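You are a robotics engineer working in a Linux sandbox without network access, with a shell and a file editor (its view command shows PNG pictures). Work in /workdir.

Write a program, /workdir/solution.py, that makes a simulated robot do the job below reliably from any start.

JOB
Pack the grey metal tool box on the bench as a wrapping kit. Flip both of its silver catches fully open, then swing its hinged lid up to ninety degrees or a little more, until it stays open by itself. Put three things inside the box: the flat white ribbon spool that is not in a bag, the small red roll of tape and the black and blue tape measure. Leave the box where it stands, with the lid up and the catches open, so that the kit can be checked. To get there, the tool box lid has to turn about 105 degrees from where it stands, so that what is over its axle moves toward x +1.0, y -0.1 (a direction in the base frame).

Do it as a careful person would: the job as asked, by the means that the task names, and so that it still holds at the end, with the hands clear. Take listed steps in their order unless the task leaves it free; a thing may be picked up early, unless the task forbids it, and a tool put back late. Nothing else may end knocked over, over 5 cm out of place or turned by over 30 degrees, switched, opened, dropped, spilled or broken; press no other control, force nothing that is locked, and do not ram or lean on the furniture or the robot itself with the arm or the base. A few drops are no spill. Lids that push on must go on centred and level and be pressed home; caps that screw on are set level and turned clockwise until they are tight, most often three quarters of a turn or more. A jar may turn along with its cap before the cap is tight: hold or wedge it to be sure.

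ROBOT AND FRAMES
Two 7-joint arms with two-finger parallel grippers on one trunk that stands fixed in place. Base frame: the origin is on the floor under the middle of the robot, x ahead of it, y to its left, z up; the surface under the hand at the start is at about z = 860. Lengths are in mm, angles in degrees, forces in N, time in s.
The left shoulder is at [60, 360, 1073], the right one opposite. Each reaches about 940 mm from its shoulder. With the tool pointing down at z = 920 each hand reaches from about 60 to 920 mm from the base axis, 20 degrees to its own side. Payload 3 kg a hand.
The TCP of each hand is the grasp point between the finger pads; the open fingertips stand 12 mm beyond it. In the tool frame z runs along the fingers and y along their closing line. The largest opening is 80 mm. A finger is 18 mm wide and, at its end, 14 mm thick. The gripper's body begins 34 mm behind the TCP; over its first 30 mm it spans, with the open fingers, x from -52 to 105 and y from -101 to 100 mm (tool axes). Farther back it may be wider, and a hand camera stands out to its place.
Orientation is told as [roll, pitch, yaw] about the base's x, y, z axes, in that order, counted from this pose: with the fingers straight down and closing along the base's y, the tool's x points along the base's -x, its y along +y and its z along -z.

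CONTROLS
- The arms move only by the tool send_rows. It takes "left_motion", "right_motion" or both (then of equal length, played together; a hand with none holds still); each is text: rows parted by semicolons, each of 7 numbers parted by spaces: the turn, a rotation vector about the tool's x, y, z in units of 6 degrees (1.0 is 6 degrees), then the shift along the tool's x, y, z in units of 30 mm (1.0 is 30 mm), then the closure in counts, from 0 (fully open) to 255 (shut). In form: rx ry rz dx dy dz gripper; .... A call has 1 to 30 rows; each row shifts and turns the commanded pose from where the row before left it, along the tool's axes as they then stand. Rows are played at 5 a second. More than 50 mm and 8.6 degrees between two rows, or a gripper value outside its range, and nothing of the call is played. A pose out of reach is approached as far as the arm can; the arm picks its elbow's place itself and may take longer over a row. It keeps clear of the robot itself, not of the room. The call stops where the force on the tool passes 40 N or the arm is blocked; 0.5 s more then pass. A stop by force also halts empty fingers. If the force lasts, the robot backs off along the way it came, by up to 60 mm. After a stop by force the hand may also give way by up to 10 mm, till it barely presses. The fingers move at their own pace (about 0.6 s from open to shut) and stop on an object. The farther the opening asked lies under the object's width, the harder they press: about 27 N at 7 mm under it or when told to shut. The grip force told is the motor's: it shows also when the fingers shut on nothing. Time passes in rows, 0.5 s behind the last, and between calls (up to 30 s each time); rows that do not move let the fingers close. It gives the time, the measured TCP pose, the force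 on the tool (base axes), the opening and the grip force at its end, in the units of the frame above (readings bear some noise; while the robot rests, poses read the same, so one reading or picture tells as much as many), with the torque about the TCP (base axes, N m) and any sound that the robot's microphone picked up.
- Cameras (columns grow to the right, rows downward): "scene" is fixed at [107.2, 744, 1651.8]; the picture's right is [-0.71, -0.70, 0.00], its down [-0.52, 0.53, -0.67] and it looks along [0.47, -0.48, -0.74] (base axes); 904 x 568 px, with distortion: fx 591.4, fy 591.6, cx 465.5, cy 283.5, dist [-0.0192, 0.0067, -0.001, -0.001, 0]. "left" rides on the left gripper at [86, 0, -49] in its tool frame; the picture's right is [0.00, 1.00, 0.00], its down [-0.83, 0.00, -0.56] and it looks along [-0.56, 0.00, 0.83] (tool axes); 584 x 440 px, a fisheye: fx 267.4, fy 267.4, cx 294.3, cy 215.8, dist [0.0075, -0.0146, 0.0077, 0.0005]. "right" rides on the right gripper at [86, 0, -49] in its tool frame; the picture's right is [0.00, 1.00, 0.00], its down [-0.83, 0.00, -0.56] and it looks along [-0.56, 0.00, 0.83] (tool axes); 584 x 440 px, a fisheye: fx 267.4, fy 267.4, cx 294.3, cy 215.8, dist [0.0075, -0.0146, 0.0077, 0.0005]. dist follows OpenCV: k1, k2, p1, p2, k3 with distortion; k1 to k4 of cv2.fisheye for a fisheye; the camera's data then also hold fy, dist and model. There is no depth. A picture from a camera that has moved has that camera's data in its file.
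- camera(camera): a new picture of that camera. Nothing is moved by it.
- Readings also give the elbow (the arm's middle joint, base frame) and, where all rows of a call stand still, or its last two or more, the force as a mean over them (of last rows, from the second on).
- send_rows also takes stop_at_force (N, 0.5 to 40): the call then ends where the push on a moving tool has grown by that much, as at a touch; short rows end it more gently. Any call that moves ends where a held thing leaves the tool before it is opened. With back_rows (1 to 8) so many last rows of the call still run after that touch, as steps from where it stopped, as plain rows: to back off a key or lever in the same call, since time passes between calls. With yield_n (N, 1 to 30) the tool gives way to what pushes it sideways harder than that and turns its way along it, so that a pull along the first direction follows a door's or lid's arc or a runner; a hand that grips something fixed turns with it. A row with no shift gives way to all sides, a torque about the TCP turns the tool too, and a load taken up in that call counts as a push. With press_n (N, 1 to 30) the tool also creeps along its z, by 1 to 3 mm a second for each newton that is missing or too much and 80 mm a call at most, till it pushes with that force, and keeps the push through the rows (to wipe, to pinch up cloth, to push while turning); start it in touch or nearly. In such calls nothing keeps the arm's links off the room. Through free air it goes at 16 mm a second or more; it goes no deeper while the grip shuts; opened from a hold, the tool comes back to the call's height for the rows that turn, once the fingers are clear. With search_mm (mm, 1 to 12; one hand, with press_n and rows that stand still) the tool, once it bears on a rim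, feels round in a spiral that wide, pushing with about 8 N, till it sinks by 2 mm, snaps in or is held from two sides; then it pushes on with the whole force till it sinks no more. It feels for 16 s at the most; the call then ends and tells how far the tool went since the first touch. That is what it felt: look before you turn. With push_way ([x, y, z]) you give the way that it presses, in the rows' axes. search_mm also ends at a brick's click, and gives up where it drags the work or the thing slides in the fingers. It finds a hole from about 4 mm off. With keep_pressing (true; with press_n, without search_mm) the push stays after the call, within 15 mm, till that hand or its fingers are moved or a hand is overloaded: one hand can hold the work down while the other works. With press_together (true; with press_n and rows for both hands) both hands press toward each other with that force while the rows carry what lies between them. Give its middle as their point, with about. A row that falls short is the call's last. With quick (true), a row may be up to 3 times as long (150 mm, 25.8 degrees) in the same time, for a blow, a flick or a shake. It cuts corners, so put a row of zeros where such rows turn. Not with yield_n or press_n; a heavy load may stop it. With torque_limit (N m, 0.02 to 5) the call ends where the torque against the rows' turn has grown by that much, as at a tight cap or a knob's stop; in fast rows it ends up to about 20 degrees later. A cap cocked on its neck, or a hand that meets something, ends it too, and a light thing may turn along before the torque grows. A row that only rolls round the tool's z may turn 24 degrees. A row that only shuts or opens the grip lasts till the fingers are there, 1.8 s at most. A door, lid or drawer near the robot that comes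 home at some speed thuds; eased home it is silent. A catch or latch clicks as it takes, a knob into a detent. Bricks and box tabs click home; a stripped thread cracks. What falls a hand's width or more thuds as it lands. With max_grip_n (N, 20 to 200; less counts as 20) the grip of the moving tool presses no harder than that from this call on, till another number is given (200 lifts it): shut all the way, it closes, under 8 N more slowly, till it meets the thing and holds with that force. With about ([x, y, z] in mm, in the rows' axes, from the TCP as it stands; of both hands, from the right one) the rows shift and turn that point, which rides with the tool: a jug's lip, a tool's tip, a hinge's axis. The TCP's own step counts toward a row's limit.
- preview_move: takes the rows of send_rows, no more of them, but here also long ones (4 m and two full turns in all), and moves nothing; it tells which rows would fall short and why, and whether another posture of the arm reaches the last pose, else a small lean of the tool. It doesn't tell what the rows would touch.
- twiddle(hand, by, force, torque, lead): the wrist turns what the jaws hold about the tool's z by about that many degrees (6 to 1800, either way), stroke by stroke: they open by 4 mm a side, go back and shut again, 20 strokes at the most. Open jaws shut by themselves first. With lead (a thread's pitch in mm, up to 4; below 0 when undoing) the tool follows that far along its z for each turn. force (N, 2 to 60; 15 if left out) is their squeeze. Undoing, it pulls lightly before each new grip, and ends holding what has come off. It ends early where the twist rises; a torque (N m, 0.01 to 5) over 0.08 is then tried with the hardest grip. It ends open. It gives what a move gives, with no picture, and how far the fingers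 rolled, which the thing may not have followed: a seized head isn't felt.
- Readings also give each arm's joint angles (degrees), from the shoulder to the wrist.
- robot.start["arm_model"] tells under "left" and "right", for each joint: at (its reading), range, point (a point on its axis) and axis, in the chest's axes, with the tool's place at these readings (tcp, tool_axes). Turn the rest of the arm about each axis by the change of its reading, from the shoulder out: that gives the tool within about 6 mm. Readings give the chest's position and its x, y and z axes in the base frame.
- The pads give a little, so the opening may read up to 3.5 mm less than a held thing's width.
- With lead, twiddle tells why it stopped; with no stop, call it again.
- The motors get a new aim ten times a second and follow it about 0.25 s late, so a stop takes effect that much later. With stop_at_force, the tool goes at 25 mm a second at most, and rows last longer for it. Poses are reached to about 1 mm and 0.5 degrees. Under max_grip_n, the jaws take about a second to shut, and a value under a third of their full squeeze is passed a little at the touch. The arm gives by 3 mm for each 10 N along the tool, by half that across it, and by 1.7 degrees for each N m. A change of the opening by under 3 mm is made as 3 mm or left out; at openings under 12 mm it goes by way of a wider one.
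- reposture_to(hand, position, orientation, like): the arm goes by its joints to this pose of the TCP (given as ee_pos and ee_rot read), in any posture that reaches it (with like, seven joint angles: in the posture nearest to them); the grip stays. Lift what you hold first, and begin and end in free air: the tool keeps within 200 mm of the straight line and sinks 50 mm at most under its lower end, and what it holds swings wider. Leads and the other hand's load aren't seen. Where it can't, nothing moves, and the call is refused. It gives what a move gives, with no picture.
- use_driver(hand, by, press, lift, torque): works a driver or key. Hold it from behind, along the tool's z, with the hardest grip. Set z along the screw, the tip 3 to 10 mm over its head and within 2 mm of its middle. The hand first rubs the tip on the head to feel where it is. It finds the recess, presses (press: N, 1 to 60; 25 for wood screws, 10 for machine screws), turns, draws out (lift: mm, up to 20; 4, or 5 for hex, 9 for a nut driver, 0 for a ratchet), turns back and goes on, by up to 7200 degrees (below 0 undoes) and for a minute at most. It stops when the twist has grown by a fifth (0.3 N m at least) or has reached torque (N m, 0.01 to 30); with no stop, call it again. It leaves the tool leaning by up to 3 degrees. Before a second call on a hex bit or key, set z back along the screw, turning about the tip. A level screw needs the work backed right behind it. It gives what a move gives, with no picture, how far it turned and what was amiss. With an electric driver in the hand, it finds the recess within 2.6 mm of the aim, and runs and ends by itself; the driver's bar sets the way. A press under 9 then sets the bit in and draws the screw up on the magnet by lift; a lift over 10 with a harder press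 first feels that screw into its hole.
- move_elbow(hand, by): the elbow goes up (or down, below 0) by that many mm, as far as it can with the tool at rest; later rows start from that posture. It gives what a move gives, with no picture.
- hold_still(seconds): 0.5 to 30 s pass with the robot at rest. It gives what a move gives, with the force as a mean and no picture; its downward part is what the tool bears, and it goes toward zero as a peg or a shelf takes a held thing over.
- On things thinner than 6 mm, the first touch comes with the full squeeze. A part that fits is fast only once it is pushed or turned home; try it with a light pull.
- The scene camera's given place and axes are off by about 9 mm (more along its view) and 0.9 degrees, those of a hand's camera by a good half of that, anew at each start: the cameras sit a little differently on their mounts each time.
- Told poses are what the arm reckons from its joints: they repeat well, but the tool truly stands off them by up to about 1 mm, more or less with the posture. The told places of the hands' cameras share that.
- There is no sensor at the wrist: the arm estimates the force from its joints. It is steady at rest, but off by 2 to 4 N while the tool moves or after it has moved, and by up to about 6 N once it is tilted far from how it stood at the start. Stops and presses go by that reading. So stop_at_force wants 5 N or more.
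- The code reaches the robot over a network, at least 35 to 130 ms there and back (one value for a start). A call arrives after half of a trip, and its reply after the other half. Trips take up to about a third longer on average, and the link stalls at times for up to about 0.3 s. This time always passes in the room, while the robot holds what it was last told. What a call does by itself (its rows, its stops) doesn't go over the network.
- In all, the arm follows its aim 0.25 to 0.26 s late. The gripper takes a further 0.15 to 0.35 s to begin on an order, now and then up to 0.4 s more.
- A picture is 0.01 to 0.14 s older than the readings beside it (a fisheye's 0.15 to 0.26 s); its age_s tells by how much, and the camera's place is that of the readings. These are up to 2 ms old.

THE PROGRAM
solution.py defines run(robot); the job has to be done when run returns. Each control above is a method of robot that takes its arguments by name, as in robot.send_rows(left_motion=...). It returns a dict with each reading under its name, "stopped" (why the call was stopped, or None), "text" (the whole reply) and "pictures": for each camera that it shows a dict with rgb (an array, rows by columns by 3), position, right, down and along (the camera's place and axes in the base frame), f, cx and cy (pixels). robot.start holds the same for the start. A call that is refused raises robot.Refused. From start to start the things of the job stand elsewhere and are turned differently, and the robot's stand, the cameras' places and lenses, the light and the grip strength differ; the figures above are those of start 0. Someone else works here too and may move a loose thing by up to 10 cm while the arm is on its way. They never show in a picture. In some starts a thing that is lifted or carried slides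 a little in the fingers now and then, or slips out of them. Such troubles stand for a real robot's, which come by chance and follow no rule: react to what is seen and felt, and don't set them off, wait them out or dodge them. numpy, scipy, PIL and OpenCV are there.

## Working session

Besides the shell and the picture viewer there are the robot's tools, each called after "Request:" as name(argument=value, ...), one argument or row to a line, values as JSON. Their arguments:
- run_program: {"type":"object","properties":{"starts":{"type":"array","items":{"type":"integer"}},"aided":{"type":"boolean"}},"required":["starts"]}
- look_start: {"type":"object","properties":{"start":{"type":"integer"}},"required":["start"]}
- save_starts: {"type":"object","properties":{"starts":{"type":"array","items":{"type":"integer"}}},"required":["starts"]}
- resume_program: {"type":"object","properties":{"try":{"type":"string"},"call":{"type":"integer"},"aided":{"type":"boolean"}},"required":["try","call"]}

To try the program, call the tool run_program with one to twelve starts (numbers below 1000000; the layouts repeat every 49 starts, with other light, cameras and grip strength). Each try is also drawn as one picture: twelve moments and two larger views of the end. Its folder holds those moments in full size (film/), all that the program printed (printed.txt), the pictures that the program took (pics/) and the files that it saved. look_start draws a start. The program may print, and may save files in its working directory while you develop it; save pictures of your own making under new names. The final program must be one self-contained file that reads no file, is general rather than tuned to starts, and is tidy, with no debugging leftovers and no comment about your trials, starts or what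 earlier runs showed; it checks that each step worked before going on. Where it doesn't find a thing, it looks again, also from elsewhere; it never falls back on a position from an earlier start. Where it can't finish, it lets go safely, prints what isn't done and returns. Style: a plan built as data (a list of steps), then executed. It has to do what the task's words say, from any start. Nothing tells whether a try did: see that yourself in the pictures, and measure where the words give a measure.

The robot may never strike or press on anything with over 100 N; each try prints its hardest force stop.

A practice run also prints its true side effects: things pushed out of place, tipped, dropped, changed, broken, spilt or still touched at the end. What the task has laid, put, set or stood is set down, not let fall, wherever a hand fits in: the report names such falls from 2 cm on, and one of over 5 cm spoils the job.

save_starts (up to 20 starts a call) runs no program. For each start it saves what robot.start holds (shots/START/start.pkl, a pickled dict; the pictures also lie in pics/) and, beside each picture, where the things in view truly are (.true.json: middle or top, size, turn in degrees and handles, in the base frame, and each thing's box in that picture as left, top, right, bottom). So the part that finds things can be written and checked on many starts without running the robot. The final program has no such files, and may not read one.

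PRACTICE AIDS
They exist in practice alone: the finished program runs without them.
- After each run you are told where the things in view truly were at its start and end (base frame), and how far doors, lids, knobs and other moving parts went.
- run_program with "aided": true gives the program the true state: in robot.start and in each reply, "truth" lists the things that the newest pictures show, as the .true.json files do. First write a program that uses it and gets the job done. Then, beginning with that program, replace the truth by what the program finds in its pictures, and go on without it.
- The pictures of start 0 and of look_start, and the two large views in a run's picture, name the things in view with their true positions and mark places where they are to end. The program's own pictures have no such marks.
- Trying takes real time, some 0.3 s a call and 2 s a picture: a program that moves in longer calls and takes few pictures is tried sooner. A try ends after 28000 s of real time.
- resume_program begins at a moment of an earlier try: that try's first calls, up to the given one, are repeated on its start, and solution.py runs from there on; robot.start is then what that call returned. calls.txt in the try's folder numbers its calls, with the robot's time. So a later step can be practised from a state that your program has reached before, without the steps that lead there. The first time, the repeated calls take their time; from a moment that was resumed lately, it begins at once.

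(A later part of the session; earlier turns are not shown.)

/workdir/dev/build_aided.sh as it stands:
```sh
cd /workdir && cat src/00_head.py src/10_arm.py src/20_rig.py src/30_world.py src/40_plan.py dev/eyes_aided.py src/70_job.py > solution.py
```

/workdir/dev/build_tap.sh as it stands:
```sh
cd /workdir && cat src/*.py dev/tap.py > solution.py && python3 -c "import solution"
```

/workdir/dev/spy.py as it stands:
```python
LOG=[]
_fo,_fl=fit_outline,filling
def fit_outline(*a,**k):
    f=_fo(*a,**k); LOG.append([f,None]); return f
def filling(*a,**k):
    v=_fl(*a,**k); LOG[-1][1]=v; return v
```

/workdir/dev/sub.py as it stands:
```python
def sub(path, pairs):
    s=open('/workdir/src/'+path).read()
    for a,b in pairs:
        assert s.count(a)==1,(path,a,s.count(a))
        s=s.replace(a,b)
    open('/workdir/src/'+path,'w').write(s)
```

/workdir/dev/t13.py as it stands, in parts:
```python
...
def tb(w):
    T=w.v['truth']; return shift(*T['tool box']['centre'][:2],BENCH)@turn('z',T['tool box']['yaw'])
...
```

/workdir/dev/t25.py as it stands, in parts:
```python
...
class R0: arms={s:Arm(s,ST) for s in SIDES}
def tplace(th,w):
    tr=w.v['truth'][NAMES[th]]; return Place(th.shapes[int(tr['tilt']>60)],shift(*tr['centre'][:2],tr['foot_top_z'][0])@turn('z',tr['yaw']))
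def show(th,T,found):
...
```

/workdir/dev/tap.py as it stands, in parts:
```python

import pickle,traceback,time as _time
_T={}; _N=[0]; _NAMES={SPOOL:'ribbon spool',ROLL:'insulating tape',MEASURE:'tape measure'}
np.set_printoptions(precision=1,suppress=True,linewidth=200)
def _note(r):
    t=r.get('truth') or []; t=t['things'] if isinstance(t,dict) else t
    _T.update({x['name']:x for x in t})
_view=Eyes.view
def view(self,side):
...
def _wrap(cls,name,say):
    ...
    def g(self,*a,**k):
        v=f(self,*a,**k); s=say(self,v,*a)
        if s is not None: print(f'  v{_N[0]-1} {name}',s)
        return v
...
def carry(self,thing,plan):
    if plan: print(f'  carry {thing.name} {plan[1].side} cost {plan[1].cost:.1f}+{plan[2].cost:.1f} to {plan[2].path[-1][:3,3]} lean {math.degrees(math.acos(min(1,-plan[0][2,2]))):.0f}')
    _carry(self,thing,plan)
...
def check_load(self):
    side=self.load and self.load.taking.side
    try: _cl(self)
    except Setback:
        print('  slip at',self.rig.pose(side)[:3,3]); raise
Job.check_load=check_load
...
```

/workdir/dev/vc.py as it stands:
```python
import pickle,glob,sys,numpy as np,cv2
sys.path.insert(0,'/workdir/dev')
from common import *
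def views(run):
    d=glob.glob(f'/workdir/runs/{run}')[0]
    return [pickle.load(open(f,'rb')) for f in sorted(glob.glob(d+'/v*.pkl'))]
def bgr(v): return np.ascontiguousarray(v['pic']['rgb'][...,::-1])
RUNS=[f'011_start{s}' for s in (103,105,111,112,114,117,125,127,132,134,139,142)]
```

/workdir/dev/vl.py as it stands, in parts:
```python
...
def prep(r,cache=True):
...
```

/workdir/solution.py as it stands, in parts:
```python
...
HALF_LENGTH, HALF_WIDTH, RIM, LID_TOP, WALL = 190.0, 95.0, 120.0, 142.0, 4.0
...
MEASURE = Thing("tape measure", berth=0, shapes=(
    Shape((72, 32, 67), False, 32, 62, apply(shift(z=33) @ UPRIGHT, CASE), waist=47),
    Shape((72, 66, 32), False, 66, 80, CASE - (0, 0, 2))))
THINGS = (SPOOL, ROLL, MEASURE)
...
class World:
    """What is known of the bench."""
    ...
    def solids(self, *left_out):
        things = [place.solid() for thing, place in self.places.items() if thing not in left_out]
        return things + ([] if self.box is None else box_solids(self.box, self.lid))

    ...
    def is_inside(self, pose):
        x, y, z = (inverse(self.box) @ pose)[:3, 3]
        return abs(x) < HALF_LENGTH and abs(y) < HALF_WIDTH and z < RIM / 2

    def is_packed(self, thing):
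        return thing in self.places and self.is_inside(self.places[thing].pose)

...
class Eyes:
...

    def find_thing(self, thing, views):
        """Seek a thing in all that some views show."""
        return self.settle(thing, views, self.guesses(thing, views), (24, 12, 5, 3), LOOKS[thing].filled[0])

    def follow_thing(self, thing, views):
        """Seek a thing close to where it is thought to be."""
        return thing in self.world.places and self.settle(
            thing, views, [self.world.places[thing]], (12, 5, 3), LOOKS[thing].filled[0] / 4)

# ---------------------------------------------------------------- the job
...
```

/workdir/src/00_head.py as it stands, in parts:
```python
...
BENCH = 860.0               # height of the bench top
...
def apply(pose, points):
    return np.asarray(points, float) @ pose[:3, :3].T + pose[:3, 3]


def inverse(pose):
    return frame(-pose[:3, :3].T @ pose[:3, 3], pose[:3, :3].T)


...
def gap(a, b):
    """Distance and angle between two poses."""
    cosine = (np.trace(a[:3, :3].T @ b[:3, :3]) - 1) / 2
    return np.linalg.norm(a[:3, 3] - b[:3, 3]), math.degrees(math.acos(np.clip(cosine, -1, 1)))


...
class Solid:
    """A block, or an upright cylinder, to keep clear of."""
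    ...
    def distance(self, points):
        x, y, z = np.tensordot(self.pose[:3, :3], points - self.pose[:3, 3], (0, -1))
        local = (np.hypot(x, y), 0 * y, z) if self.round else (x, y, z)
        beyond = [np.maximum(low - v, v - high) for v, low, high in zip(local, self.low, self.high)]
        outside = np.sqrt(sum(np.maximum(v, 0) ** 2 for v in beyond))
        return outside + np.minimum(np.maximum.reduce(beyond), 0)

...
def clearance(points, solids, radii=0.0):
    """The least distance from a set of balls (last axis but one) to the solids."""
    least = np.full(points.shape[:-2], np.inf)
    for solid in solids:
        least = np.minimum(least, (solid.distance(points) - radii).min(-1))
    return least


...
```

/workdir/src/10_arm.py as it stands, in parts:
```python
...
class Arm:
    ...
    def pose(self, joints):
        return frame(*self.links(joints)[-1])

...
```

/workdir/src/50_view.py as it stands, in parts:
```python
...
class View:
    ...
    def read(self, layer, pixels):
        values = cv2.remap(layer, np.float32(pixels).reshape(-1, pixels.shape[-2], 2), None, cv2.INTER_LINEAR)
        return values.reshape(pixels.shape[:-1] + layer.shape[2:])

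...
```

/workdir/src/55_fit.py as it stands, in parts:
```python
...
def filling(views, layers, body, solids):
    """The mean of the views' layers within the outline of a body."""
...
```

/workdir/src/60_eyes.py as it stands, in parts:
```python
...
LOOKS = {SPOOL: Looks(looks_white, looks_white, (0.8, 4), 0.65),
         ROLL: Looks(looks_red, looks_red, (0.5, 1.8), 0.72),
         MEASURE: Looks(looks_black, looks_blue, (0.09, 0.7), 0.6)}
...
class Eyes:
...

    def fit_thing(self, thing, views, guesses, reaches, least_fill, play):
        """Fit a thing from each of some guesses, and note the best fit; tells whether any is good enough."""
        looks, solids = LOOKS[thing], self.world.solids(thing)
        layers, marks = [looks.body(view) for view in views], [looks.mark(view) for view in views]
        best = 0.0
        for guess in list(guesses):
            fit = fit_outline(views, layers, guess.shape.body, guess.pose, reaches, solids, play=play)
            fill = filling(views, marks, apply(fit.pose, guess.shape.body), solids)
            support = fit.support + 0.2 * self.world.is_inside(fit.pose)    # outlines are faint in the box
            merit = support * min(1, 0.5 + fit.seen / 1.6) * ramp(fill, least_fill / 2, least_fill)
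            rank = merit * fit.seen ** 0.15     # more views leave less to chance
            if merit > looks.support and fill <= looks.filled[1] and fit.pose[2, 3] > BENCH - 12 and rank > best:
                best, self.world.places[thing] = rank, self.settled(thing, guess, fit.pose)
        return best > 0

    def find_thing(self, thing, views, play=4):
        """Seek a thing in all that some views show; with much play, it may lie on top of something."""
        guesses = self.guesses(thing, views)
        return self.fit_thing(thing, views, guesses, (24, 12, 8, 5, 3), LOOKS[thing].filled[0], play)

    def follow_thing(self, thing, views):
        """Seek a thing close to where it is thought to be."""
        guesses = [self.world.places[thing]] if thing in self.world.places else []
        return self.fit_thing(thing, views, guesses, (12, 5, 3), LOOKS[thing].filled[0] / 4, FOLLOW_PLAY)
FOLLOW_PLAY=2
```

```bash
cd /workdir; cat src/70_job.py
```

```text
# ---------------------------------------------------------------- the job

SURVEY = {
    "left": [tool((400, 300, 1320), 0, 14), tool((620, 430, 1270), -90, 15), tool((540, 140, 1190), 70, 10)],
    "right": [tool((430, -270, 1380), 0, 14), tool((580, -520, 1330), 80, 10), tool((480, 30, 1190), -50, 25),
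              tool((480, 30, 1260), 70, 10)],
}
SWEEP = [shift(x, y) @ turn("z", yaw) for y in (500, 180, -140, -460) for x, yaw in ((340, -20), (680, 20))]
MOVED = 20.0        # what is found farther than this from where it was expected needs a new plan
ATTEMPTS, ROUNDS = 4, 2


@dataclass
class Load:
    """What a hand holds, and the move that took it."""
    thing: Thing
    grip: np.ndarray
    taking: Move


class Job:
    def __init__(self, robot):
        self.rig, self.world = Rig(robot), World()
        self.planner = Planner(self.rig, self.world)
        self.eyes = Eyes(self.rig, self.world)
        self.load = None
        self.way_out = None     # a hand that is down at its work, and the path that leads back up
        self.doubted = set()    # the things whose places have to be looked at anew
        self.retry = 0          # how often the step in hand has failed
        self.latest = {}        # its last move to work and its last move to look

    # -- getting about

    def come_up(self):
        if self.way_out:
            side, (*path, top) = self.way_out
            self.rig.travel(side, [pose for pose in path if pose[2, 3] > self.rig.pose(side)[2, 3]] + [top])
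            self.way_out = None

    def transit(self, side, joints):
        self.come_up()
        points = None
        if self.load and self.load.taking.side == side:
            points = apply(inverse(self.load.grip), self.world.places[self.load.thing].shape.points())
        for hop in self.planner.route(side, joints, points):
            self.rig.hop(side, hop)
            self.check_load()

    def park(self, side):
        if gap(self.rig.pose(side), PARKED[side])[0] > 20:
            self.transit(side, self.planner.parked[side])

    def go_to(self, move, purpose="work"):
        """Bring a hand to the beginning of a move, with the other hand out of the way."""
        if move is None:
            raise Setback("no arm can get there")
        self.latest[purpose] = move
        self.come_up()
        self.park(OTHER[move.side])
        self.transit(move.side, move.joints)

    def look(self, move):
        self.go_to(move, "look")
        return self.eyes.view(move.side)

    def look_down(self, aims):
        """Views from above of those of some aims that an arm can get to."""
        views = []
        for aim in aims:
            try:
                views.append(self.look(self.planner.top_view(aim)))
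            except Setback as setback:
                print("a view is left out:", setback)
        if not views:
            raise Setback("no arm can look there")
        return views

    # -- the box

    def survey(self):
        """Look over the bench, calibrate the hands' cameras, and find the box and the things."""
        views = [self.look(self.planner.posture(Move(0, side, [pose @ turn("z", 7 * self.retry)])))
                 for side in SIDES for pose in SURVEY[side]]
        self.eyes.calibrate(views)
        self.eyes.find_box(views)
        views += [self.look(self.planner.side_view(face)) for face in (1, -1)]
        self.eyes.find_box(views)
        self.eyes.find_catches(*views[-2:])
        self.doubted = {thing for thing in THINGS if not self.eyes.find_thing(thing, views)}
        self.eyes.map_bench(views)

    def box_aims(self):
        return [self.world.box, self.world.box @ turn("z", 180)]

    def check_box(self):
        """Look down on the box from both ends, for its place and the angle of its lid; gives the views."""
        views = self.look_down(self.box_aims())
        for _ in range(2):
            self.eyes.find_box(views)
            self.eyes.read_lid(views)
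        return views

    def begin_on_box(self, ways):
        """Go to the gate of the best way; gives its hand, its gate and its path for the box as it now stands."""
        move, before = self.planner.work_on_box(ways), self.world.box
        self.go_to(move)
        if not self.eyes.box_is_in_place(self.eyes.view(move.side)):
            self.check_box()
            if gap(before, self.world.box)[0] > MOVED:
                raise Setback("the box has been moved")
            self.go_to(move)
        return move.side, move.path[0], move.way()

    def open_catch(self, x):
        side, gate, (above, first, *stroke) = self.begin_on_box(self.planner.catch_ways(x))
        self.way_out = side, [above, gate]
        self.rig.travel(side, [above])
        self.rig.travel(side, [first], stop_at_force=10)
        self.rig.move(side, stroke, stop_at_force=15)
        self.way_out = side, [shift(z=75) @ self.rig.pose(side), gate]
        self.eyes.read_catch(self.look(self.planner.side_view(-1)), x)

    def raise_lid(self):
        side, gate, (before, *swing, after) = self.begin_on_box(self.planner.lid_ways())
        self.rig.jaws(side, 28)
        self.way_out = side, [before, gate]
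        self.rig.travel(side, [before])
        self.rig.travel(side, swing[:1], stop_at_force=10)
        if 3 < self.rig.jaws(side, 0) < 10:
            self.rig.move(side, swing[1:])
            reached = min(range(len(swing)), key=lambda k: gap(swing[k], self.rig.pose(side))[0])
            if reached < len(swing) - 3:    # the lid would not stay up: ease it back down
                self.rig.move(side, swing[reached::-1])
            else:
                self.way_out = side, [after @ inverse(swing[-1]) @ self.rig.pose(side)]
                self.world.lid = LID_OPEN
        self.rig.jaws(side, 28)
        self.come_up()
        self.check_box()

    # -- the things

    def check_load(self):
        """Make sure that the fingers still hold what they took."""
        if self.load:
            thing, side = self.load.thing, self.load.taking.side
            place = self.world.places[thing]
            if self.rig.opening(side) < place.shape.width / 2:
                place.pose, self.load = shift(*self.rig.pose(side)[:2, 3], BENCH), None
                raise Setback(f"the {thing.name} has slipped out")

    def search(self, thing):
        """Look for a thing from two sides where it was last, and then all over the bench."""
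        last, views = self.world.places.pop(thing, None), []
        stages = [SWEEP + self.box_aims()]
        if last:
            yaws = self.planner.random.uniform(30, 70, 2) * (1, -1)
            near = [shift(*last.pose[:3, 3]) @ turn("z", yaw) for yaw in yaws]
            stages.insert(0, self.box_aims() if self.world.is_inside(last.pose) else near)
        for aims in stages:
            views += self.look_down(aims)
            if self.eyes.find_thing(thing, views):
                return
        raise Setback(f"the {thing.name} is nowhere to be seen")

    def locate(self, thing):
        """Be sure of where a thing is."""
        if thing in self.doubted or thing not in self.world.places:
            self.search(thing)
            self.doubted.discard(thing)

    def sight(self, thing, side, pose):
        """Look at a thing from on the way; gives the tool's pose, shifted to where the thing is."""
        before, places = self.world.places[thing].pose, self.world.places
        if not self.eyes.follow_thing(thing, [self.eyes.view(side)]) or gap(before, places[thing].pose)[0] > MOVED:
            raise Setback(f"the {thing.name} is not where it was")
        return places[thing].pose @ inverse(before) @ pose

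    def draw_near(self, thing, move):
        """Bring the hand close over a thing; gives the gate, the hover and the pose at the thing as it is seen."""
        side, (gate, _, pose, *_) = move.side, move.path
        self.go_to(move)
        self.doubted.add(thing)
        pose = self.sight(thing, side, pose)
        self.way_out = side, [gate]
        self.rig.travel(side, [pose @ shift(z=-HOVER)], stop_at_force=15)
        pose = self.sight(thing, side, pose)
        hover = pose @ shift(z=-HOVER)
        self.way_out = side, [hover, gate]
        return gate, hover, pose

    def drag_clear(self, thing):
        """Slide a thing away from whatever hems it in, if there is bare bench to slide it to."""
        self.doubted.add(thing)
        move = self.planner.dragging(thing)
        if move:
            side, way = move.side, move.path[-1] @ inverse(move.path[-2])
            gate, hover, pose = self.draw_near(thing, move)
            self.rig.jaws(side, 0)
            self.rig.move(side, [hover, shift(z=-12) @ pose], stop_at_force=7)
            if self.rig.pose(side)[2, 3] < pose[2, 3] + 8:
                pressed = shift(z=-3) @ self.rig.pose(side)
                self.rig.move(side, [pressed, way @ pressed], step=10)
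                self.world.places[thing].pose = way @ self.world.places[thing].pose
                self.way_out = side, [self.rig.pose(side) @ shift(z=-HOVER), gate]

    def take(self, thing, grip, move):
        side, shape = move.side, self.world.places[thing].shape
        gate, hover, pose = self.draw_near(thing, move)
        self.rig.jaws(side, shape.spread)
        if not self.rig.move(side, [hover, pose], stop_at_force=8):
            self.planner.failures.append(move)
            self.drag_clear(thing)
            raise Setback(f"the hand met something beside the {thing.name}")
        if abs(self.rig.jaws(side, 0) - shape.width) > 7:
            self.rig.jaws(side, shape.spread)
            raise Setback(f"the fingers did not close on the {thing.name}")
        self.load = Load(thing, grip, replace(move, path=[gate, hover, pose]))
        self.come_up()
        self.check_load()

    def set_down(self, move):
        """Lower the load until it touches, let go, and see that it stands there."""
        side, thing, grip = move.side, self.load.thing, self.load.grip
        shape = self.world.places[thing].shape
        gate, above, pose = move.path
        self.go_to(move)
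        self.way_out = side, [above, gate]
        self.rig.travel(side, [above])
        self.rig.move(side, [shift(z=12) @ pose], stop_at_force=7)
        self.check_load()
        touched = not self.rig.move(side, [shift(z=-10) @ pose], step=2.5, stop_at_force=6)
        self.check_load()
        if not touched:
            raise Setback(f"the {thing.name} found nothing to rest on")
        if self.rig.pose(side)[2, 3] > pose[2, 3] + 30:
            raise Setback(f"the {thing.name} met something on the way down")
        self.rig.jaws(side, shape.spread)
        self.world.places[thing], self.load = Place(shape, pose @ inverse(grip)), None
        self.come_up()
        if self.eyes.follow_thing(thing, [self.eyes.view(side)]):
            self.doubted.discard(thing)
        self.locate(thing)

    def carry(self, thing, plan):
        if plan is None:
            self.drag_clear(thing)
            raise Setback(f"neither arm can carry the {thing.name}")
        grip, taking, setting = plan
        self.take(thing, grip, taking)
        self.set_down(setting)

    def shift_aside(self, thing):
        """Move a thing to a free part of the bench, where both arms get at it."""
        spots = self.planner.free_spots(thing)
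        self.carry(thing, self.planner.carry(thing, partial(self.planner.restings, thing, spots)))

    def clear_lid(self):
        """Take away the things that the raised lid would put out of reach."""
        raised = Planner(self.rig, replace(self.world, lid=LID_OPEN))
        for thing in THINGS:
            self.locate(thing)
            if self.world.is_behind_box(thing) and raised.effort(thing) > self.planner.effort(thing) + 3:
                self.shift_aside(thing)

    def pack(self, thing):
        """Carry a thing into the box, by way of the bench if one arm cannot do it well."""
        self.locate(thing)
        if not self.world.is_packed(thing):
            stowings = partial(self.planner.stowings, thing)
            plan = self.planner.carry(thing, stowings, bound=9)
            if plan is None:
                self.shift_aside(thing)
                plan = self.planner.carry(thing, stowings)
            self.carry(thing, plan)

    def inspect(self):
        """Look at the catches, the lid and the things once more; what is amiss is done again."""
        front = self.look(self.planner.side_view(-1))
        views = self.check_box()
        for x in CATCHES:
            self.eyes.read_catch(front, x)
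        self.doubted = {thing for thing in THINGS
                        if not (self.eyes.follow_thing(thing, views) or self.eyes.find_thing(thing, views))}

    def withdraw(self):
        for side in SIDES:
            self.park(side)

    # -- working through the plan

    def is_done(self, step):
        return step.goal(self.world, *step.details) and not self.doubted.intersection(step.details)

    def attempt(self, step, retry):
        """Try a step once, with empty hands; tells whether it worked."""
        self.retry, self.latest = retry, {}
        try:
            if self.load:
                self.set_down(self.load.taking)
                self.check_box()
            step.action(self, *step.details)
            if step.goal and not self.is_done(step):
                raise Setback("the pictures do not show it done")
            return True
        except (Setback, self.rig.robot.Refused) as setback:
            print(f"setback ({step.name}): {setback}")
            self.planner.failures.extend(self.latest.values())
            with contextlib.suppress(Setback):
                self.check_load()
            return False

    def do(self, step):
        return step.goal and self.is_done(step) or any(self.attempt(step, retry) for retry in range(ATTEMPTS))


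@dataclass
class Step:
    name: str
    action: callable
    goal: callable = None   # tells from what is known of the world whether the step is done
    details: tuple = ()
    vital: bool = False     # the later steps must not be tried without it


PLAN = [
    Step("look over the bench", Job.survey, World.is_mapped, vital=True),
    Step("make room for the lid", Job.clear_lid),
    Step("open the first catch", Job.open_catch, World.is_catch_open, CATCHES[:1], vital=True),
    Step("open the second catch", Job.open_catch, World.is_catch_open, CATCHES[1:], vital=True),
    Step("raise the lid", Job.raise_lid, World.is_lid_up, vital=True),
    Step("pack the ribbon spool", Job.pack, World.is_packed, (SPOOL,)),
    Step("pack the roll of tape", Job.pack, World.is_packed, (ROLL,)),
    Step("pack the tape measure", Job.pack, World.is_packed, (MEASURE,)),
    Step("check the kit", Job.inspect),
]
FINISH = Step("take the hands away", Job.withdraw)


def run(robot):
    job = Job(robot)
    for _ in range(ROUNDS):
        for step in PLAN:
            if not job.do(step) and step.vital:
                break
        undone = [step for step in PLAN if step.goal and not job.is_done(step)]
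        if not undone:
            break
    if not job.do(FINISH):
        undone.append(FINISH)
    print("not done: " + ", ".join(step.name for step in undone) if undone else "the kit is packed")
```

```bash
cd /workdir; cat dev/vl.py; echo ------; cat dev/t25.py; echo ------; cat dev/t37.py; echo -----; cat dev/show.py; ls runs | tail -30
```

```text
import sys,time; sys.path.insert(0,'/workdir/dev')
from vc import *
import glob as _g
for f in sorted(_g.glob('/workdir/src/[0-6]*.py')): exec(compile(open(f).read(),f,'exec'))
def prep(r,cache=True):
    V=views(r); cams={s:Camera() for s in SIDES}
    import os
    fn=f'/workdir/dev/cache_{r}.pkl'
    if cache and os.path.exists(fn):
        for s,d in pickle.load(open(fn,'rb')).items(): cams[s].__dict__.update(d)
    else:
        W=[View(cams[v['side']],v['pic'],v['tcp']) for v in V[:7]]
        for s in SIDES: learn_bench_colour(cams[s],[w for w in W if w.camera is cams[s]])
        t=time.time(); res=[learn_mounts(list(cams.values()),W,k) for k in (12,3)]
        print(r,np.round(res,2),round(time.time()-t,1),*[(c.mount[:3,3].round(1),Rotation.from_matrix(c.mount[:3,:3]).as_rotvec(degrees=True).round(2)) for c in cams.values()])
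        pickle.dump({s:c.__dict__ for s,c in cams.items()},open(fn,'wb'))
    W=[View(cams[v['side']],v['pic'],v['tcp']) for v in V]
    for v,w in zip(V,W): w.v=v
    return W
------
exec(open('/workdir/dev/t13.py').read().split("if __name__")[0])
NAMES={SPOOL:'ribbon spool',ROLL:'insulating tape',MEASURE:'tape measure'}
ST=load(0)[0]
class R0: arms={s:Arm(s,ST) for s in SIDES}
def tplace(th,w):
    tr=w.v['truth'][NAMES[th]]; return Place(th.shapes[int(tr['tilt']>60)],shift(*tr['centre'][:2],tr['foot_top_z'][0])@turn('z',tr['yaw']))
def show(th,T,found):
    good=[f for f in found if f[1] and gap(f[1].pose,T.pose)[0]<25 and f[1].shape is T.shape]; bad=[f for f in found if f[1] and not any(f is g for g in good)]
    s=''
    if good:
        m,p=max(good,key=lambda f:f[0]); s+=f'{m:.2f} {(p.pose-T.pose)[:3,3].round(1)}'+('' if p.shape.round else f' {(err(T.pose,p.pose)[2]+90)%180-90:.0f}')
    else: s+='MISS'
    if bad:
        m,p=max(bad,key=lambda f:f[0]); s+=f' / {m:.2f} {p.pose[:3,3].round().astype(int)} sh{th.shapes.index(p.shape)}'+('near' if gap(p.pose,T.pose)[0]<40 else '')
    return s
if __name__=='__main__':
  ims=[]
  for r in RUNS:
    W=prep(r); E=Eyes(R0,World()); t=time.time()
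    E.find_box(W[:7]); B=tb(W[0])
    flip=gap(B,E.world.box)[1]>90
    E.find_box(W[:9]); E.find_catches(*((W[8],W[7]) if flip else (W[7],W[8])))
    print(r,err(B,E.world.box),round(time.time()-t,1),[E.box_is_in_place(w) for w in W[7:14]])
    for th in THINGS:
        t=time.time(); ok=E.find_thing(th,W[:9]); print('   ',th.name[:6],ok,round(time.time()-t,1),show(th,tplace(th,W[6]),E.found))
    E.map_bench(W[:9]); ims.append((E.world.bare*127+E.world.low*128).astype(np.uint8))
  tile(ims,4)
------
exec(open('/workdir/dev/t25.py').read().split("if __name__=='__main__':")[0]); exec(open('/workdir/dev/spy.py').read())
def tilt(p): return math.degrees(math.acos(min(1,p[2,2])))
for r,idx in [(r,range(9)) for r in RUNS[::2]+['012_start201']]+[('012_start201',x) for x in ([21,22],[34,35],[38,39],[42,43],[47,48])]:
    W=prep(r); V=[W[i] for i in idx]; print(r,idx)
    for th in THINGS:
      E=Eyes(R0,World()); E.world.box=tb(W[0]); E.world.lid=V[-1].v['truth']['tool box lid']['now']; T=tplace(th,V[-1]); s=''
      for play in (4,30):
        LOG.clear(); t=time.time(); ok=E.find_thing(th,V,play)
        good=[l for l in LOG if gap(l[0].pose,T.pose)[0]<30]; bad=[l for l in LOG if gap(l[0].pose,T.pose)[0]>80 and l[1]>LOOKS[th].filled[0]*.75]
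        s+=f' | {ok} '+(f'{(E.world.places[th].pose-T.pose)[:3,3].round()} t{tilt(E.world.places[th].pose):.0f}' if ok else '')
        if good: f=max(good,key=lambda l:l[0].support)[0]; s+=f' s{f.support:.2f} z{f.pose[2,3]-T.pose[2,3]:.0f} t{tilt(f.pose):.0f}'
        if bad: f=max(bad,key=lambda l:l[0].support)[0]; s+=f' /{f.support:.2f} n{f.seen:.1f} {f.pose[:3,3].round()}'
      print('   ',th.name[:6],s)
-----
import sys; sys.path.insert(0,'/workdir/dev')
from vc import *
V=views(sys.argv[1]); tile([bgr(V[int(i)]) for i in sys.argv[2:]],2 if len(sys.argv)<7 else 3)
004_start0
005_start0
006_start2
007_start0
008_start0
009_start0
009_start21
010_start0
010_start21
010_start3
011_start103
011_start105
011_start111
011_start112
011_start114
011_start117
011_start125
011_start127
011_start132
011_start134
011_start139
011_start142
012_start201
012_start204
012_start206
```

```bash
cd /workdir; cat runs/012_start201/printed.txt | cut -c1-170
```

```text
  v6 find_box [-0.4  0.7 -0.4] s0.59
  v8 find_box [-0.2  0.7 -0.4] s0.55
  v8 find_thing ribbon spool True [-1.6 -0.   0. ] sh0 s0.96
  v8 find_thing roll of tape True [-0.1  0.4  0. ] sh0 s0.99
  v8 find_thing tape measure True [ 807.8 -770.3    0. ] sh0 s0.77
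  v8 map_bench 196.0
  v8 attempt == look over the bench True t=53
  v8 attempt == make room for the lid True t=53
  v9 box_is_in_place True [ 0.7  1.1 -0.2] s0.91
  v10 read_catch 85.0 true [80.0, 0.0]
  v10 attempt == open the first catch True t=84
  v11 box_is_in_place True [ 0.3  0.6 -0.1] s0.87
  v12 read_catch 75.0 true [80.0, 80.0]
  v12 attempt == open the second catch True t=105
  v13 box_is_in_place True [ 0.2  0.8 -0.3] s0.92
  v15 find_box [0.4 1.4 0.5] s0.87
  v15 read_lid 105 true 105.0
  v15 find_box [0.4 1.4 0.5] s0.87
  v15 read_lid 105 true 105.0
  v15 attempt == raise the lid True t=141
  carry ribbon spool left cost 0.5+0.2 to [428.  89. 875.] lean 0
  v16 follow_thing ribbon spool True [-2.9 -0.5  0. ] sh0 s0.98
  v17 follow_thing ribbon spool True [-0.4  1.7  0. ] sh0 s0.86
  v17 play left stopped in row 7 (left hand): the force on the tool changed  dz 10.3
  v18 follow_thing ribbon spool True [-0.2  0.5  0. ] sh0 s1.00
  carry ribbon spool right cost 0.0+0.9 to [ 496.  -303.2  880.9] lean 15
  v19 follow_thing ribbon spool True [0.7 1.3 0. ] sh0 s1.00
  v20 follow_thing ribbon spool True [2.  0.9 0. ] sh0 s0.98
  v20 play right stopped in row 5 (right hand): the held thing left the tool; dz -202.2
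setback (pack the ribbon spool): the right hand fell short of its aim (stopped in row 5 (right hand): the held thing left the tool; the commanded pose is now the measured
  v20 attempt == pack the ribbon spool False t=231
  v22 find_thing ribbon spool True [-1.5 -0.3  0. ] sh0 s1.00
  carry ribbon spool right cost 0.0+0.9 to [ 496.  -303.2  880.9] lean 15
  v23 follow_thing ribbon spool True [0.1 1.1 0. ] sh0 s1.00
  v24 follow_thing ribbon spool True [1.8 1.4 0. ] sh0 s1.00
  v24 play right stopped in row 7 (right hand): the force on the tool changed dz 10.2
  v25 follow_thing ribbon spool True [ 0.2 -0.1  0. ] sh0 s0.99
  v25 attempt == pack the ribbon spool True t=301
  carry roll of tape right cost 0.0+0.9 to [ 639.1 -282.7  879. ] lean 0
  v26 follow_thing roll of tape True [0.4 1.6 0. ] sh0 s1.00
  v27 follow_thing roll of tape True [0.1 1.5 0. ] sh0 s0.99
  v27 play right stopped in row 7 (right hand): the force on the tool changed dz 10.6
  v28 follow_thing roll of tape True [0.9 0.7 0. ] sh0 s0.99
  v28 attempt == pack the roll of tape True t=350
setback (pack the tape measure): neither arm can carry the tape measure
  v28 attempt == pack the tape measure False t=350
setback (pack the tape measure): neither arm can carry the tape measure
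  v28 attempt == pack the tape measure False t=350
setback (pack the tape measure): neither arm can carry the tape measure
  v28 attempt == pack the tape measure False t=350
setback (pack the tape measure): neither arm can carry the tape measure
  v28 attempt == pack the tape measure False t=350
  v31 find_box [0.2 1.3 0.5] s0.87
  v31 read_lid 105 true 105.0
  v31 find_box [0.2 1.3 0.5] s0.87
  v31 read_lid 105 true 105.0
  v31 read_catch 80.0 true [80.0, 80.0]
  v31 read_catch 80.0 true [80.0, 80.0]
  v31 follow_thing ribbon spool True [-0.3  0.4  0. ] sh0 s1.00
  v31 follow_thing roll of tape True [0.2 1.2 0. ] sh0 s1.00
  v31 follow_thing tape measure False [ 807.8 -770.3    0. ] sh0 s0.55
  v31 find_thing tape measure True [-1.   0.8  0. ] sh0 s0.93
  v31 attempt == check the kit True t=371
  v31 attempt == make room for the lid True t=371
  carry tape measure right cost 2.3+0.0 to [ 570.4 -318.9  911. ] lean 0
  v32 follow_thing tape measure True [-1.7  0.1  0. ] sh0 s0.96
  v33 follow_thing tape measure True [-2.5  0.1  0. ] sh0 s0.98
setback (pack the tape measure): the right arm was stopped on its way (stopped (right hand): the held thing left the tool; the commanded pose is now the measured one)
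  v33 attempt == pack the tape measure False t=399
  v35 find_thing tape measure True [-0.8  0.8  0. ] sh1 s0.99
  carry tape measure right cost 1.7+3.4 to [ 639.  -282.9  879. ] lean 0
  v36 follow_thing tape measure True [0.1 2.  0. ] sh1 s0.92
  v37 follow_thing tape measure True [0.6 1.8 0. ] sh1 s0.96
  v37 play right stopped in row 2 (right hand): the force on the tool changed dz 58.2
setback (pack the tape measure): the right hand fell short of its aim (stopped in row 2 (right hand): the force on the tool changed by as much as was asked; the commanded
  v37 attempt == pack the tape measure False t=443
  v39 find_thing tape measure True [-0.9  0.9  0. ] sh1 s0.99
  carry tape measure right cost 2.0+3.4 to [ 639.  -282.9  879. ] lean 0
  v40 follow_thing tape measure True [-0.4  1.9  0. ] sh1 s0.94
  v41 follow_thing tape measure True [-0.6  2.1  0. ] sh1 s0.71
  v41 play right stopped in row 3 (right hand): the force on the tool changed dz 57.8
setback (pack the tape measure): the right hand fell short of its aim (stopped in row 3 (right hand): the force on the tool changed by as much as was asked; the commanded
  v41 attempt == pack the tape measure False t=488
  v43 find_thing tape measure True [-1.1  0.8  0. ] sh1 s0.99
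  carry tape measure right cost 4.1+3.4 to [ 639.  -282.9  879. ] lean 0
  v44 follow_thing tape measure True [-0.1  2.2  0. ] sh1 s0.92
  v45 follow_thing tape measure True [-0.5  2.5  0. ] sh1 s0.91
  v45 play right stopped in row 4 (right hand): the force on the tool changed dz 29.0
setback (pack the tape measure): the right hand fell short of its aim (stopped in row 4 (right hand): the force on the tool changed by as much as was asked; the commanded
  v45 attempt == pack the tape measure False t=536
  v48 find_box [0.6 1.3 0.6] s0.87
  v48 read_lid 105 true 105.0
  v48 find_box [0.6 1.3 0.6] s0.87
  v48 read_lid 105 true 105.0
  v48 read_catch 80.0 true [80.0, 80.0]
  v48 read_catch 75.0 true [80.0, 80.0]
  v48 follow_thing ribbon spool True [-0.2  0.3  0. ] sh0 s1.00
  v48 follow_thing roll of tape True [0.5 1.2 0. ] sh0 s1.00
  v48 follow_thing tape measure True [-0.7  2.1  0. ] sh1 s0.96
  v48 attempt == check the kit True t=555
  v48 attempt == take the hands away True t=564
not done: pack the tape measure
```

```bash
cd /workdir; cat > dev/t38.py <<'EOF'
exec(open('/workdir/dev/t25.py').read().split("if __name__=='__main__':")[0]); exec(open('/workdir/dev/spy.py').read())
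# false finds in the box: how deep do they cut into the walls?
for r in RUNS+['012_start201','012_start204','012_start206']:
    W=prep(r)
    idx=[i for i in range(len(W)-1) if 'check_box' in W[i].v['where'] and 'check_box' in W[i+1].v['where']][:1]
    if not idx: print(r,'none',W[14].v['where']); continue
    V=W[idx[0]:idx[0]+2]; s=''
    for th in THINGS:
        E=Eyes(R0,World()); E.world.box=tb(W[0]); E.world.lid=105; T=tplace(th,V[-1]); LOG.clear(); ok=E.find_thing(th,V)
        if ok and gap(E.world.places[th].pose,T.pose)[0]>30:
            p=E.world.places[th]; s+=f' {th.name} FALSE {(inverse(E.world.box)@p.pose)[:3,3].round()} cut {clearance(apply(p.pose,p.shape.body),E.world.solids(th)):.0f}'
        bad=[l for l in LOG if gap(l[0].pose,T.pose)[0]>80 and l[1]>LOOKS[th].filled[0]*.6 and E.world.is_inside(l[0].pose)]
        if bad: f,fill=max(bad,key=lambda l:l[0].support)[:2]; s+=f' [{th.name[:4]} {f.support:.2f} n{f.seen:.1f} f{fill:.2f} {(inverse(E.world.box)@f.pose)[:3,3].round()}]'
    print(r,idx,s)
EOF
cat dev/spy.py; python3 dev/t38.py
```

```text
LOG=[]
_fo,_fl=fit_outline,filling
def fit_outline(*a,**k):
    f=_fo(*a,**k); LOG.append([f,None]); return f
def filling(*a,**k):
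    v=_fl(*a,**k); LOG[-1][1]=v; return v
011_start103 none ['<module>', 'run', 'raise_lid', 'look']
011_start105 none ['<module>', 'run', 'raise_lid', 'look']
011_start111 none ['<module>', 'run', 'raise_lid', 'look']
011_start112 none ['<module>', 'run', 'raise_lid', 'look']
011_start114 none ['<module>', 'run', 'raise_lid', 'look']
011_start117 none ['<module>', 'run', 'raise_lid', 'look']
011_start125 none ['<module>', 'run', 'raise_lid', 'look']
011_start127 none ['run', 'open_catch', 'begin_on_box', 'look']
011_start132 none ['<module>', 'run', 'raise_lid', 'look']
011_start134 none ['<module>', 'run', 'raise_lid', 'look']
011_start139 none ['<module>', 'run', 'raise_lid', 'look']
011_start142 none ['run', 'open_catch', 'begin_on_box', 'look']
012_start201 [14] 
012_start204 [14] 
012_start206 [14]  [ribb 0.30 n2.0 f1.73 [-113.  -20.    3.]]
```

```bash
cd /workdir; cat > dev/t38.py <<'EOF'
exec(open('/workdir/dev/t25.py').read().split("if __name__=='__main__':")[0]); exec(open('/workdir/dev/spy.py').read())
# false finds in the box: how deep do they cut into the walls?
for r in RUNS+['012_start201','012_start204','012_start206']:
  W=prep(r)
  up=[i for i in range(len(W)-1) if W[i].v['truth']['tool box lid']['now']>90]
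  s=''
  for i in up[:12]:
    V=W[i:i+2]
    for th in (MEASURE,):
        E=Eyes(R0,World()); E.world.box=tb(W[0]); E.world.lid=105; T=tplace(th,V[-1]); LOG.clear()
        if E.world.is_inside(T.pose): continue
        ok=E.find_thing(th,V)
        if ok and gap(E.world.places[th].pose,T.pose)[0]>30:
            p=E.world.places[th]; s+=f'\n    {i} FALSE {(inverse(E.world.box)@p.pose)[:3,3].round()} cut {clearance(apply(p.pose,p.shape.body),E.world.solids(th)):.0f}'
            bad=[l for l in LOG if gap(l[0].pose,p.pose)[0]<10]
            if bad: f,fill=max(bad,key=lambda l:l[0].support)[:2]; s+=f' [{th.name[:4]} {f.support:.2f} n{f.seen:.1f} f{fill:.2f}]'
  print(r,s,flush=True)
EOF
timeout 570 python3 dev/t38.py
```

```text
011_start103 
011_start105 
011_start111 
011_start112 
011_start114 
011_start117 
011_start125 
011_start127 
011_start132 
011_start134 
011_start139 
011_start142 
012_start201 
    20 FALSE [145. -85.   4.] cut 3 [tape 0.82 n0.6 f0.11]
    21 FALSE [145. -85.   4.] cut 3 [tape 0.82 n0.6 f0.11]
012_start204 
012_start206 
```

```bash
cd /workdir; cat > /tmp/e.py <<'EOF'
import sys; sys.path.insert(0,'/workdir/dev')
from sub import sub
sub('30_world.py',[('''    def is_packed(self, thing):
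''','''    def cuts_wall(self, points):
        """Whether the points of a body lie on both sides of a wall of the box."""
        body = Solid(self.box, (-HALF_LENGTH, -HALF_WIDTH, -RIM), (HALF_LENGTH, HALF_WIDTH, RIM))
        distances = body.distance(points)
        return distances.min() < -WALL - 3 and distances.max() > 3

    def is_packed(self, thing):
''')])
sub('60_eyes.py',[
('''    def fit_thing(self, thing, views, guesses, reaches, least_fill, play):''','''    def fit_thing(self, thing, views, guesses, reaches, least_fill):'''),
('''reaches, solids, play=play)
            fill = filling(views, marks, apply(fit.pose, guess.shape.body), solids)
''','''reaches, solids, play=4)
            body = apply(fit.pose, guess.shape.body)
            fill = filling(views, marks, body, solids)
            if fill > looks.filled[1] or fit.pose[2, 3] < BENCH - 12 or self.world.cuts_wall(body):
                continue
'''),
('''            if merit > looks.support and fill <= looks.filled[1] and fit.pose[2, 3] > BENCH - 12 and rank > best:''','''            if merit > looks.support and rank > best:'''),
('''    def find_thing(self, thing, views, play=4):
        """Seek a thing in all that some views show; with much play, it may lie on top of something."""
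        guesses = self.guesses(thing, views)
        return self.fit_thing(thing, views, guesses, (24, 12, 8, 5, 3), LOOKS[thing].filled[0], play)
''','''    def find_thing(self, thing, views):
        """Seek a thing in all that some views show."""
        guesses = self.guesses(thing, views)
        return self.fit_thing(thing, views, guesses, (24, 12, 8, 5, 3), LOOKS[thing].filled[0])
'''),
(''', LOOKS[thing].filled[0] / 4, FOLLOW_PLAY)
FOLLOW_PLAY=2
''',''', LOOKS[thing].filled[0] / 4)
''')])
EOF
python3 /tmp/e.py; tail -c 300 src/60_eyes.py
python3 - <<'EOF'
s=open('/workdir/dev/tap.py').read()
s=s.replace("import pickle,traceback,time as _time\n","""import pickle,traceback,time as _time
_print=print
def _log(*a):
    with open('log.txt','a') as f: _print(*a,file=f)
def print(*a):
    _log(*a); _print(*[str(x)[:110] for x in a])
""")
s=s.replace("if s is not None: print(","if s is not None: _log(").replace("if plan: print(","if plan: _log(").replace("print('  slip at'","_log('  slip at'")
open('/workdir/dev/tap.py','w').write(s)
EOF
sh dev/build_tap.sh
```

```text
thing].filled[0])

    def follow_thing(self, thing, views):
        """Seek a thing close to where it is thought to be."""
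        guesses = [self.world.places[thing]] if thing in self.world.places else []
        return self.fit_thing(thing, views, guesses, (12, 5, 3), LOOKS[thing].filled[0] / 4)
```

Request:
run_program(
  starts=[201,208,209,211],
  aided=true,
)

```text
start 201: the program ran to its end; ended at 376 s after 164 calls; force stops 0; side effects: none; picture: runs/013_start201/film.png
truly, at the start (base frame, mm): left tool box catch middle [468.0, -413.0, 980.0], turned to 0.0 degrees (shut 0.0, open 80.0); right tool box catch middle [698.0, -344.0, 980.0], turned to 0.0 degrees (shut 0.0, open 80.0); tool box lid middle [559.0, -277.0, 1000.0], turned to -0.0 degrees (shut 0.0, open 105.0); ribbon spool middle [827.0, 347.0, 872.0], turned -90.0 degrees; insulating tape middle [397.0, 288.0, 869.0], turned 97.0 degrees; tool box middle [559.0, -277.0, 920.0], turned 17.0 degrees; tape measure middle [228.0, 186.0, 893.0], turned 22.0 degrees; small white box middle [598.0, 83.0, 890.0], turned -81.0 degrees; packing tape roll middle [754.0, -48.0, 896.0], turned -90.0 degrees; bagged tool handle middle [548.0, 222.0, 871.0], turned -54.0 degrees; bagged pink case middle [754.0, 145.0, 876.0], turned -70.0 degrees; barcode scanner trigger middle [768.0, -479.0, 985.0], turned to -0.0 degrees (shut 0.0, open 12.0); barcode scanner middle [780.0, -510.0, 956.0], turned -160.0 degrees
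truly, at the end (base frame, mm): left tool box catch middle [454.0, -417.0, 959.0], turned to 80.0 degrees (shut 0.0, open 80.0); right tool box catch middle [684.0, -348.0, 959.0], turned to 80.0 degrees (shut 0.0, open 80.0); tool box lid middle [517.0, -140.0, 1069.0], turned to 105.0 degrees (shut 0.0, open 105.0); ribbon spool middle [456.0, -313.0, 876.0], turned 17.0 degrees; tool box top [558.0, -277.0, 864.0], turned 17.0 degrees; insulating tape middle [638.0, -280.0, 873.0], turned 29.0 degrees; tool box middle [558.0, -277.0, 920.0], turned 17.0 degrees; tape measure middle [570.0, -320.0, 897.0], turned 107.0 degrees
truly, parts that move: left tool box catch turns from 0 (shut) to 80 (open) degrees: 0 at the start, 0 to 80 on the way, 80 at the end; right tool box catch turns from 0 (shut) to 80 (open) degrees: 0 at the start, 0 to 80 on the way, 80 at the end; tool box lid turns from 0 (shut) to 105 (open) degrees: -0 at the start, -0 to 105 on the way, 105 at the end; barcode scanner trigger turns from 0 (shut) to 12 (open) degrees: -0 at the start, -0 to -0 on the way, -0 at the end; parcel scale tare button slides from 0 (shut) to 2 (open) mm: -0 at the start, -0 to -0 on the way, -0 at the end; right carton flap turns from 0 (shut) to 190 (open) degrees: -0 at the start, -0 to -0 on the way, -0 at the end; clamshell lid turns from 0 (shut) to 170 (open) degrees: -0 at the start, -0 to -0 on the way, -0 at the end; left carton flap turns from 0 (shut) to 190 (open) degrees: -0 at the start, -0 to -0 on the way, -0 at the end
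the kit is packed

start 208: the program ran to its end; ended at 394 s after 170 calls; force stops 0; side effects: none; picture: runs/013_start208/film.png
truly, at the start (base frame, mm): left tool box catch middle [791.0, -173.0, 980.0], turned to 0.0 degrees (shut 0.0, open 80.0); right tool box catch middle [552.0, -151.0, 980.0], turned to 0.0 degrees (shut 0.0, open 80.0); tool box lid middle [656.0, -265.0, 1000.0], turned to -0.0 degrees (shut 0.0, open 105.0); ribbon spool middle [877.0, 397.0, 872.0], turned -90.0 degrees; insulating tape middle [442.0, 478.0, 869.0], turned -103.0 degrees; tool box middle [656.0, -265.0, 920.0], turned 175.0 degrees; tape measure middle [278.0, 257.0, 893.0], turned 99.0 degrees; small white box middle [648.0, 134.0, 890.0], turned -81.0 degrees; bagged tool handle middle [598.0, 272.0, 871.0], turned -54.0 degrees; barcode scanner trigger middle [819.0, -428.0, 985.0], turned to -0.0 degrees (shut 0.0, open 12.0); barcode scanner middle [830.0, -460.0, 956.0], turned -160.0 degrees; bagged pink case middle [804.0, 195.0, 876.0], turned -70.0 degrees; packing tape roll middle [804.0, 2.0, 896.0], turned -90.0 degrees; bagged strap middle [749.0, 322.0, 869.0], turned -78.0 degrees
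truly, at the end (base frame, mm): left tool box catch middle [804.0, -174.0, 959.0], turned to 80.0 degrees (shut 0.0, open 80.0); right tool box catch middle [565.0, -152.0, 959.0], turned to 80.0 degrees (shut 0.0, open 80.0); tool box lid middle [642.0, -408.0, 1069.0], turned to 105.0 degrees (shut 0.0, open 105.0); ribbon spool middle [551.0, -239.0, 876.0], turned 120.0 degrees; tool box top [656.0, -265.0, 864.0], turned 175.0 degrees; insulating tape middle [582.0, -249.0, 897.0], turned -50.0 degrees; tool box middle [656.0, -265.0, 920.0], turned 175.0 degrees; tape measure middle [661.0, -215.0, 897.0], turned -95.0 degrees
truly, parts that move: left tool box catch turns from 0 (shut) to 80 (open) degrees: 0 at the start, 0 to 80 on the way, 80 at the end; right tool box catch turns from 0 (shut) to 80 (open) degrees: 0 at the start, 0 to 80 on the way, 80 at the end; tool box lid turns from 0 (shut) to 105 (open) degrees: -0 at the start, -0 to 105 on the way, 105 at the end; barcode scanner trigger turns from 0 (shut) to 12 (open) degrees: -0 at the start, -0 to -0 on the way, -0 at the end; parcel scale tare button slides from 0 (shut) to 2 (open) mm: -0 at the start, -0 to -0 on the way, -0 at the end; right carton flap turns from 0 (shut) to 190 (open) degrees: -0 at the start, -0 to -0 on the way, -0 at the end; left carton flap turns from 0 (shut) to 190 (open) degrees: -0 at the start, -0 to -0 on the way, -0 at the end; terminal scrap key slides from 0 (shut) to 2 (open) mm: -0 at the start, -0 to -0 on the way, -0 at the end
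setback (pack the ribbon spool): it found no way there; nothing moved
the kit is packed

start 209: the program ran to its end; ended at 340 s after 141 calls; force stops 0; side effects: none; picture: runs/013_start209/film.png
truly, at the start (base frame, mm): left tool box catch middle [456.0, -148.0, 980.0], turned to 0.0 degrees (shut 0.0, open 80.0); right tool box catch middle [561.0, -364.0, 980.0], turned to 0.0 degrees (shut 0.0, open 80.0); tool box lid middle [605.0, -216.0, 1000.0], turned to -0.0 degrees (shut 0.0, open 105.0); ribbon spool middle [927.0, 347.0, 872.0], turned -90.0 degrees; insulating tape middle [343.0, 428.0, 869.0], turned 89.0 degrees; tool box middle [605.0, -216.0, 920.0], turned -64.0 degrees; tape measure middle [346.0, 310.0, 893.0], turned -107.0 degrees; small white box middle [698.0, 83.0, 890.0], turned -81.0 degrees; bagged tool handle middle [648.0, 222.0, 871.0], turned -54.0 degrees
truly, at the end (base frame, mm): left tool box catch middle [450.0, -136.0, 959.0], turned to 80.0 degrees (shut 0.0, open 80.0); right tool box catch middle [555.0, -352.0, 959.0], turned to 80.0 degrees (shut 0.0, open 80.0); tool box lid middle [734.0, -153.0, 1069.0], turned to 105.0 degrees (shut 0.0, open 105.0); ribbon spool middle [566.0, -112.0, 876.0], turned -72.0 degrees; tool box top [605.0, -215.0, 864.0], turned -64.0 degrees; insulating tape middle [629.0, -287.0, 873.0], turned 56.0 degrees; tool box middle [605.0, -215.0, 920.0], turned -64.0 degrees; tape measure middle [564.0, -234.0, 897.0], turned -154.0 degrees
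truly, parts that move: left tool box catch turns from 0 (shut) to 80 (open) degrees: 0 at the start, 0 to 80 on the way, 80 at the end; right tool box catch turns from 0 (shut) to 80 (open) degrees: 0 at the start, 0 to 80 on the way, 80 at the end; tool box lid turns from 0 (shut) to 105 (open) degrees: -0 at the start, -0 to 105 on the way, 105 at the end; parcel scale tare button slides from 0 (shut) to 2 (open) mm: -0 at the start, -0 to -0 on the way, -0 at the end; right carton flap turns from 0 (shut) to 190 (open) degrees: -0 at the start, -0 to -0 on the way, -0 at the end; left carton flap turns from 0 (shut) to 190 (open) degrees: -0 at the start, -0 to -0 on the way, -0 at the end; barcode scanner trigger turns from 0 (shut) to 12 (open) degrees: -0 at the start, -0 to -0 on the way, -0 at the end; terminal repair key slides from 0 (shut) to 2 (open) mm: -0 at the start, -0 to -0 on the way, -0 at the end
the kit is packed

start 211: the program ran to its end; ended at 333 s after 144 calls; force stops 0; side effects: none; picture: runs/013_start211/film.png
truly, at the start (base frame, mm): left tool box catch middle [453.0, -340.0, 980.0], turned to 0.0 degrees (shut 0.0, open 80.0); right tool box catch middle [693.0, -340.0, 980.0], turned to 0.0 degrees (shut 0.0, open 80.0); tool box lid middle [579.0, -236.0, 1000.0], turned to -0.0 degrees (shut 0.0, open 105.0); ribbon spool middle [877.0, 397.0, 872.0], turned -90.0 degrees; insulating tape middle [419.0, 378.0, 869.0], turned 132.0 degrees; tool box middle [579.0, -236.0, 920.0], turned 0.0 degrees; tape measure middle [478.0, 29.0, 893.0], turned 62.0 degrees; parcel scale tare button middle [534.0, -615.0, 879.0], slid to -0.0 (shut 0.0, open 2.0); barcode scanner trigger middle [818.0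, -429.0, 985.0], turned to -0.0 degrees (shut 0.0, open 12.0); parcel scale middle [620.0, -560.0, 869.0], turned -90.0 degrees
truly, at the end (base frame, mm): left tool box catch middle [440.0, -340.0, 959.0], turned to 80.0 degrees (shut 0.0, open 80.0); right tool box catch middle [680.0, -340.0, 959.0], turned to 80.0 degrees (shut 0.0, open 80.0); tool box lid middle [579.0, -93.0, 1069.0], turned to 105.0 degrees (shut 0.0, open 105.0); ribbon spool middle [473.0, -253.0, 876.0], turned 100.0 degrees; tool box top [579.0, -236.0, 864.0], turned 0.0 degrees; insulating tape middle [656.0, -213.0, 873.0], turned -8.0 degrees; tool box middle [579.0, -236.0, 920.0], turned 0.0 degrees; tape measure middle [581.0, -238.0, 897.0], turned -98.0 degrees
truly, parts that move: left tool box catch turns from 0 (shut) to 80 (open) degrees: 0 at the start, 0 to 80 on the way, 80 at the end; right tool box catch turns from 0 (shut) to 80 (open) degrees: 0 at the start, 0 to 80 on the way, 80 at the end; tool box lid turns from 0 (shut) to 105 (open) degrees: -0 at the start, -0 to 105 on the way, 105 at the end; parcel scale tare button slides from 0 (shut) to 2 (open) mm: -0 at the start, -0 to -0 on the way, -0 at the end; barcode scanner trigger turns from 0 (shut) to 12 (open) degrees: -0 at the start, -0 to -0 on the way, -0 at the end; right carton flap turns from 0 (shut) to 190 (open) degrees: -0 at the start, -0 to -0 on the way, -0 at the end; clamshell lid turns from 0 (shut) to 170 (open) degrees: -0 at the start, -0 to -0 on the way, -0 at the end
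the kit is packed
```

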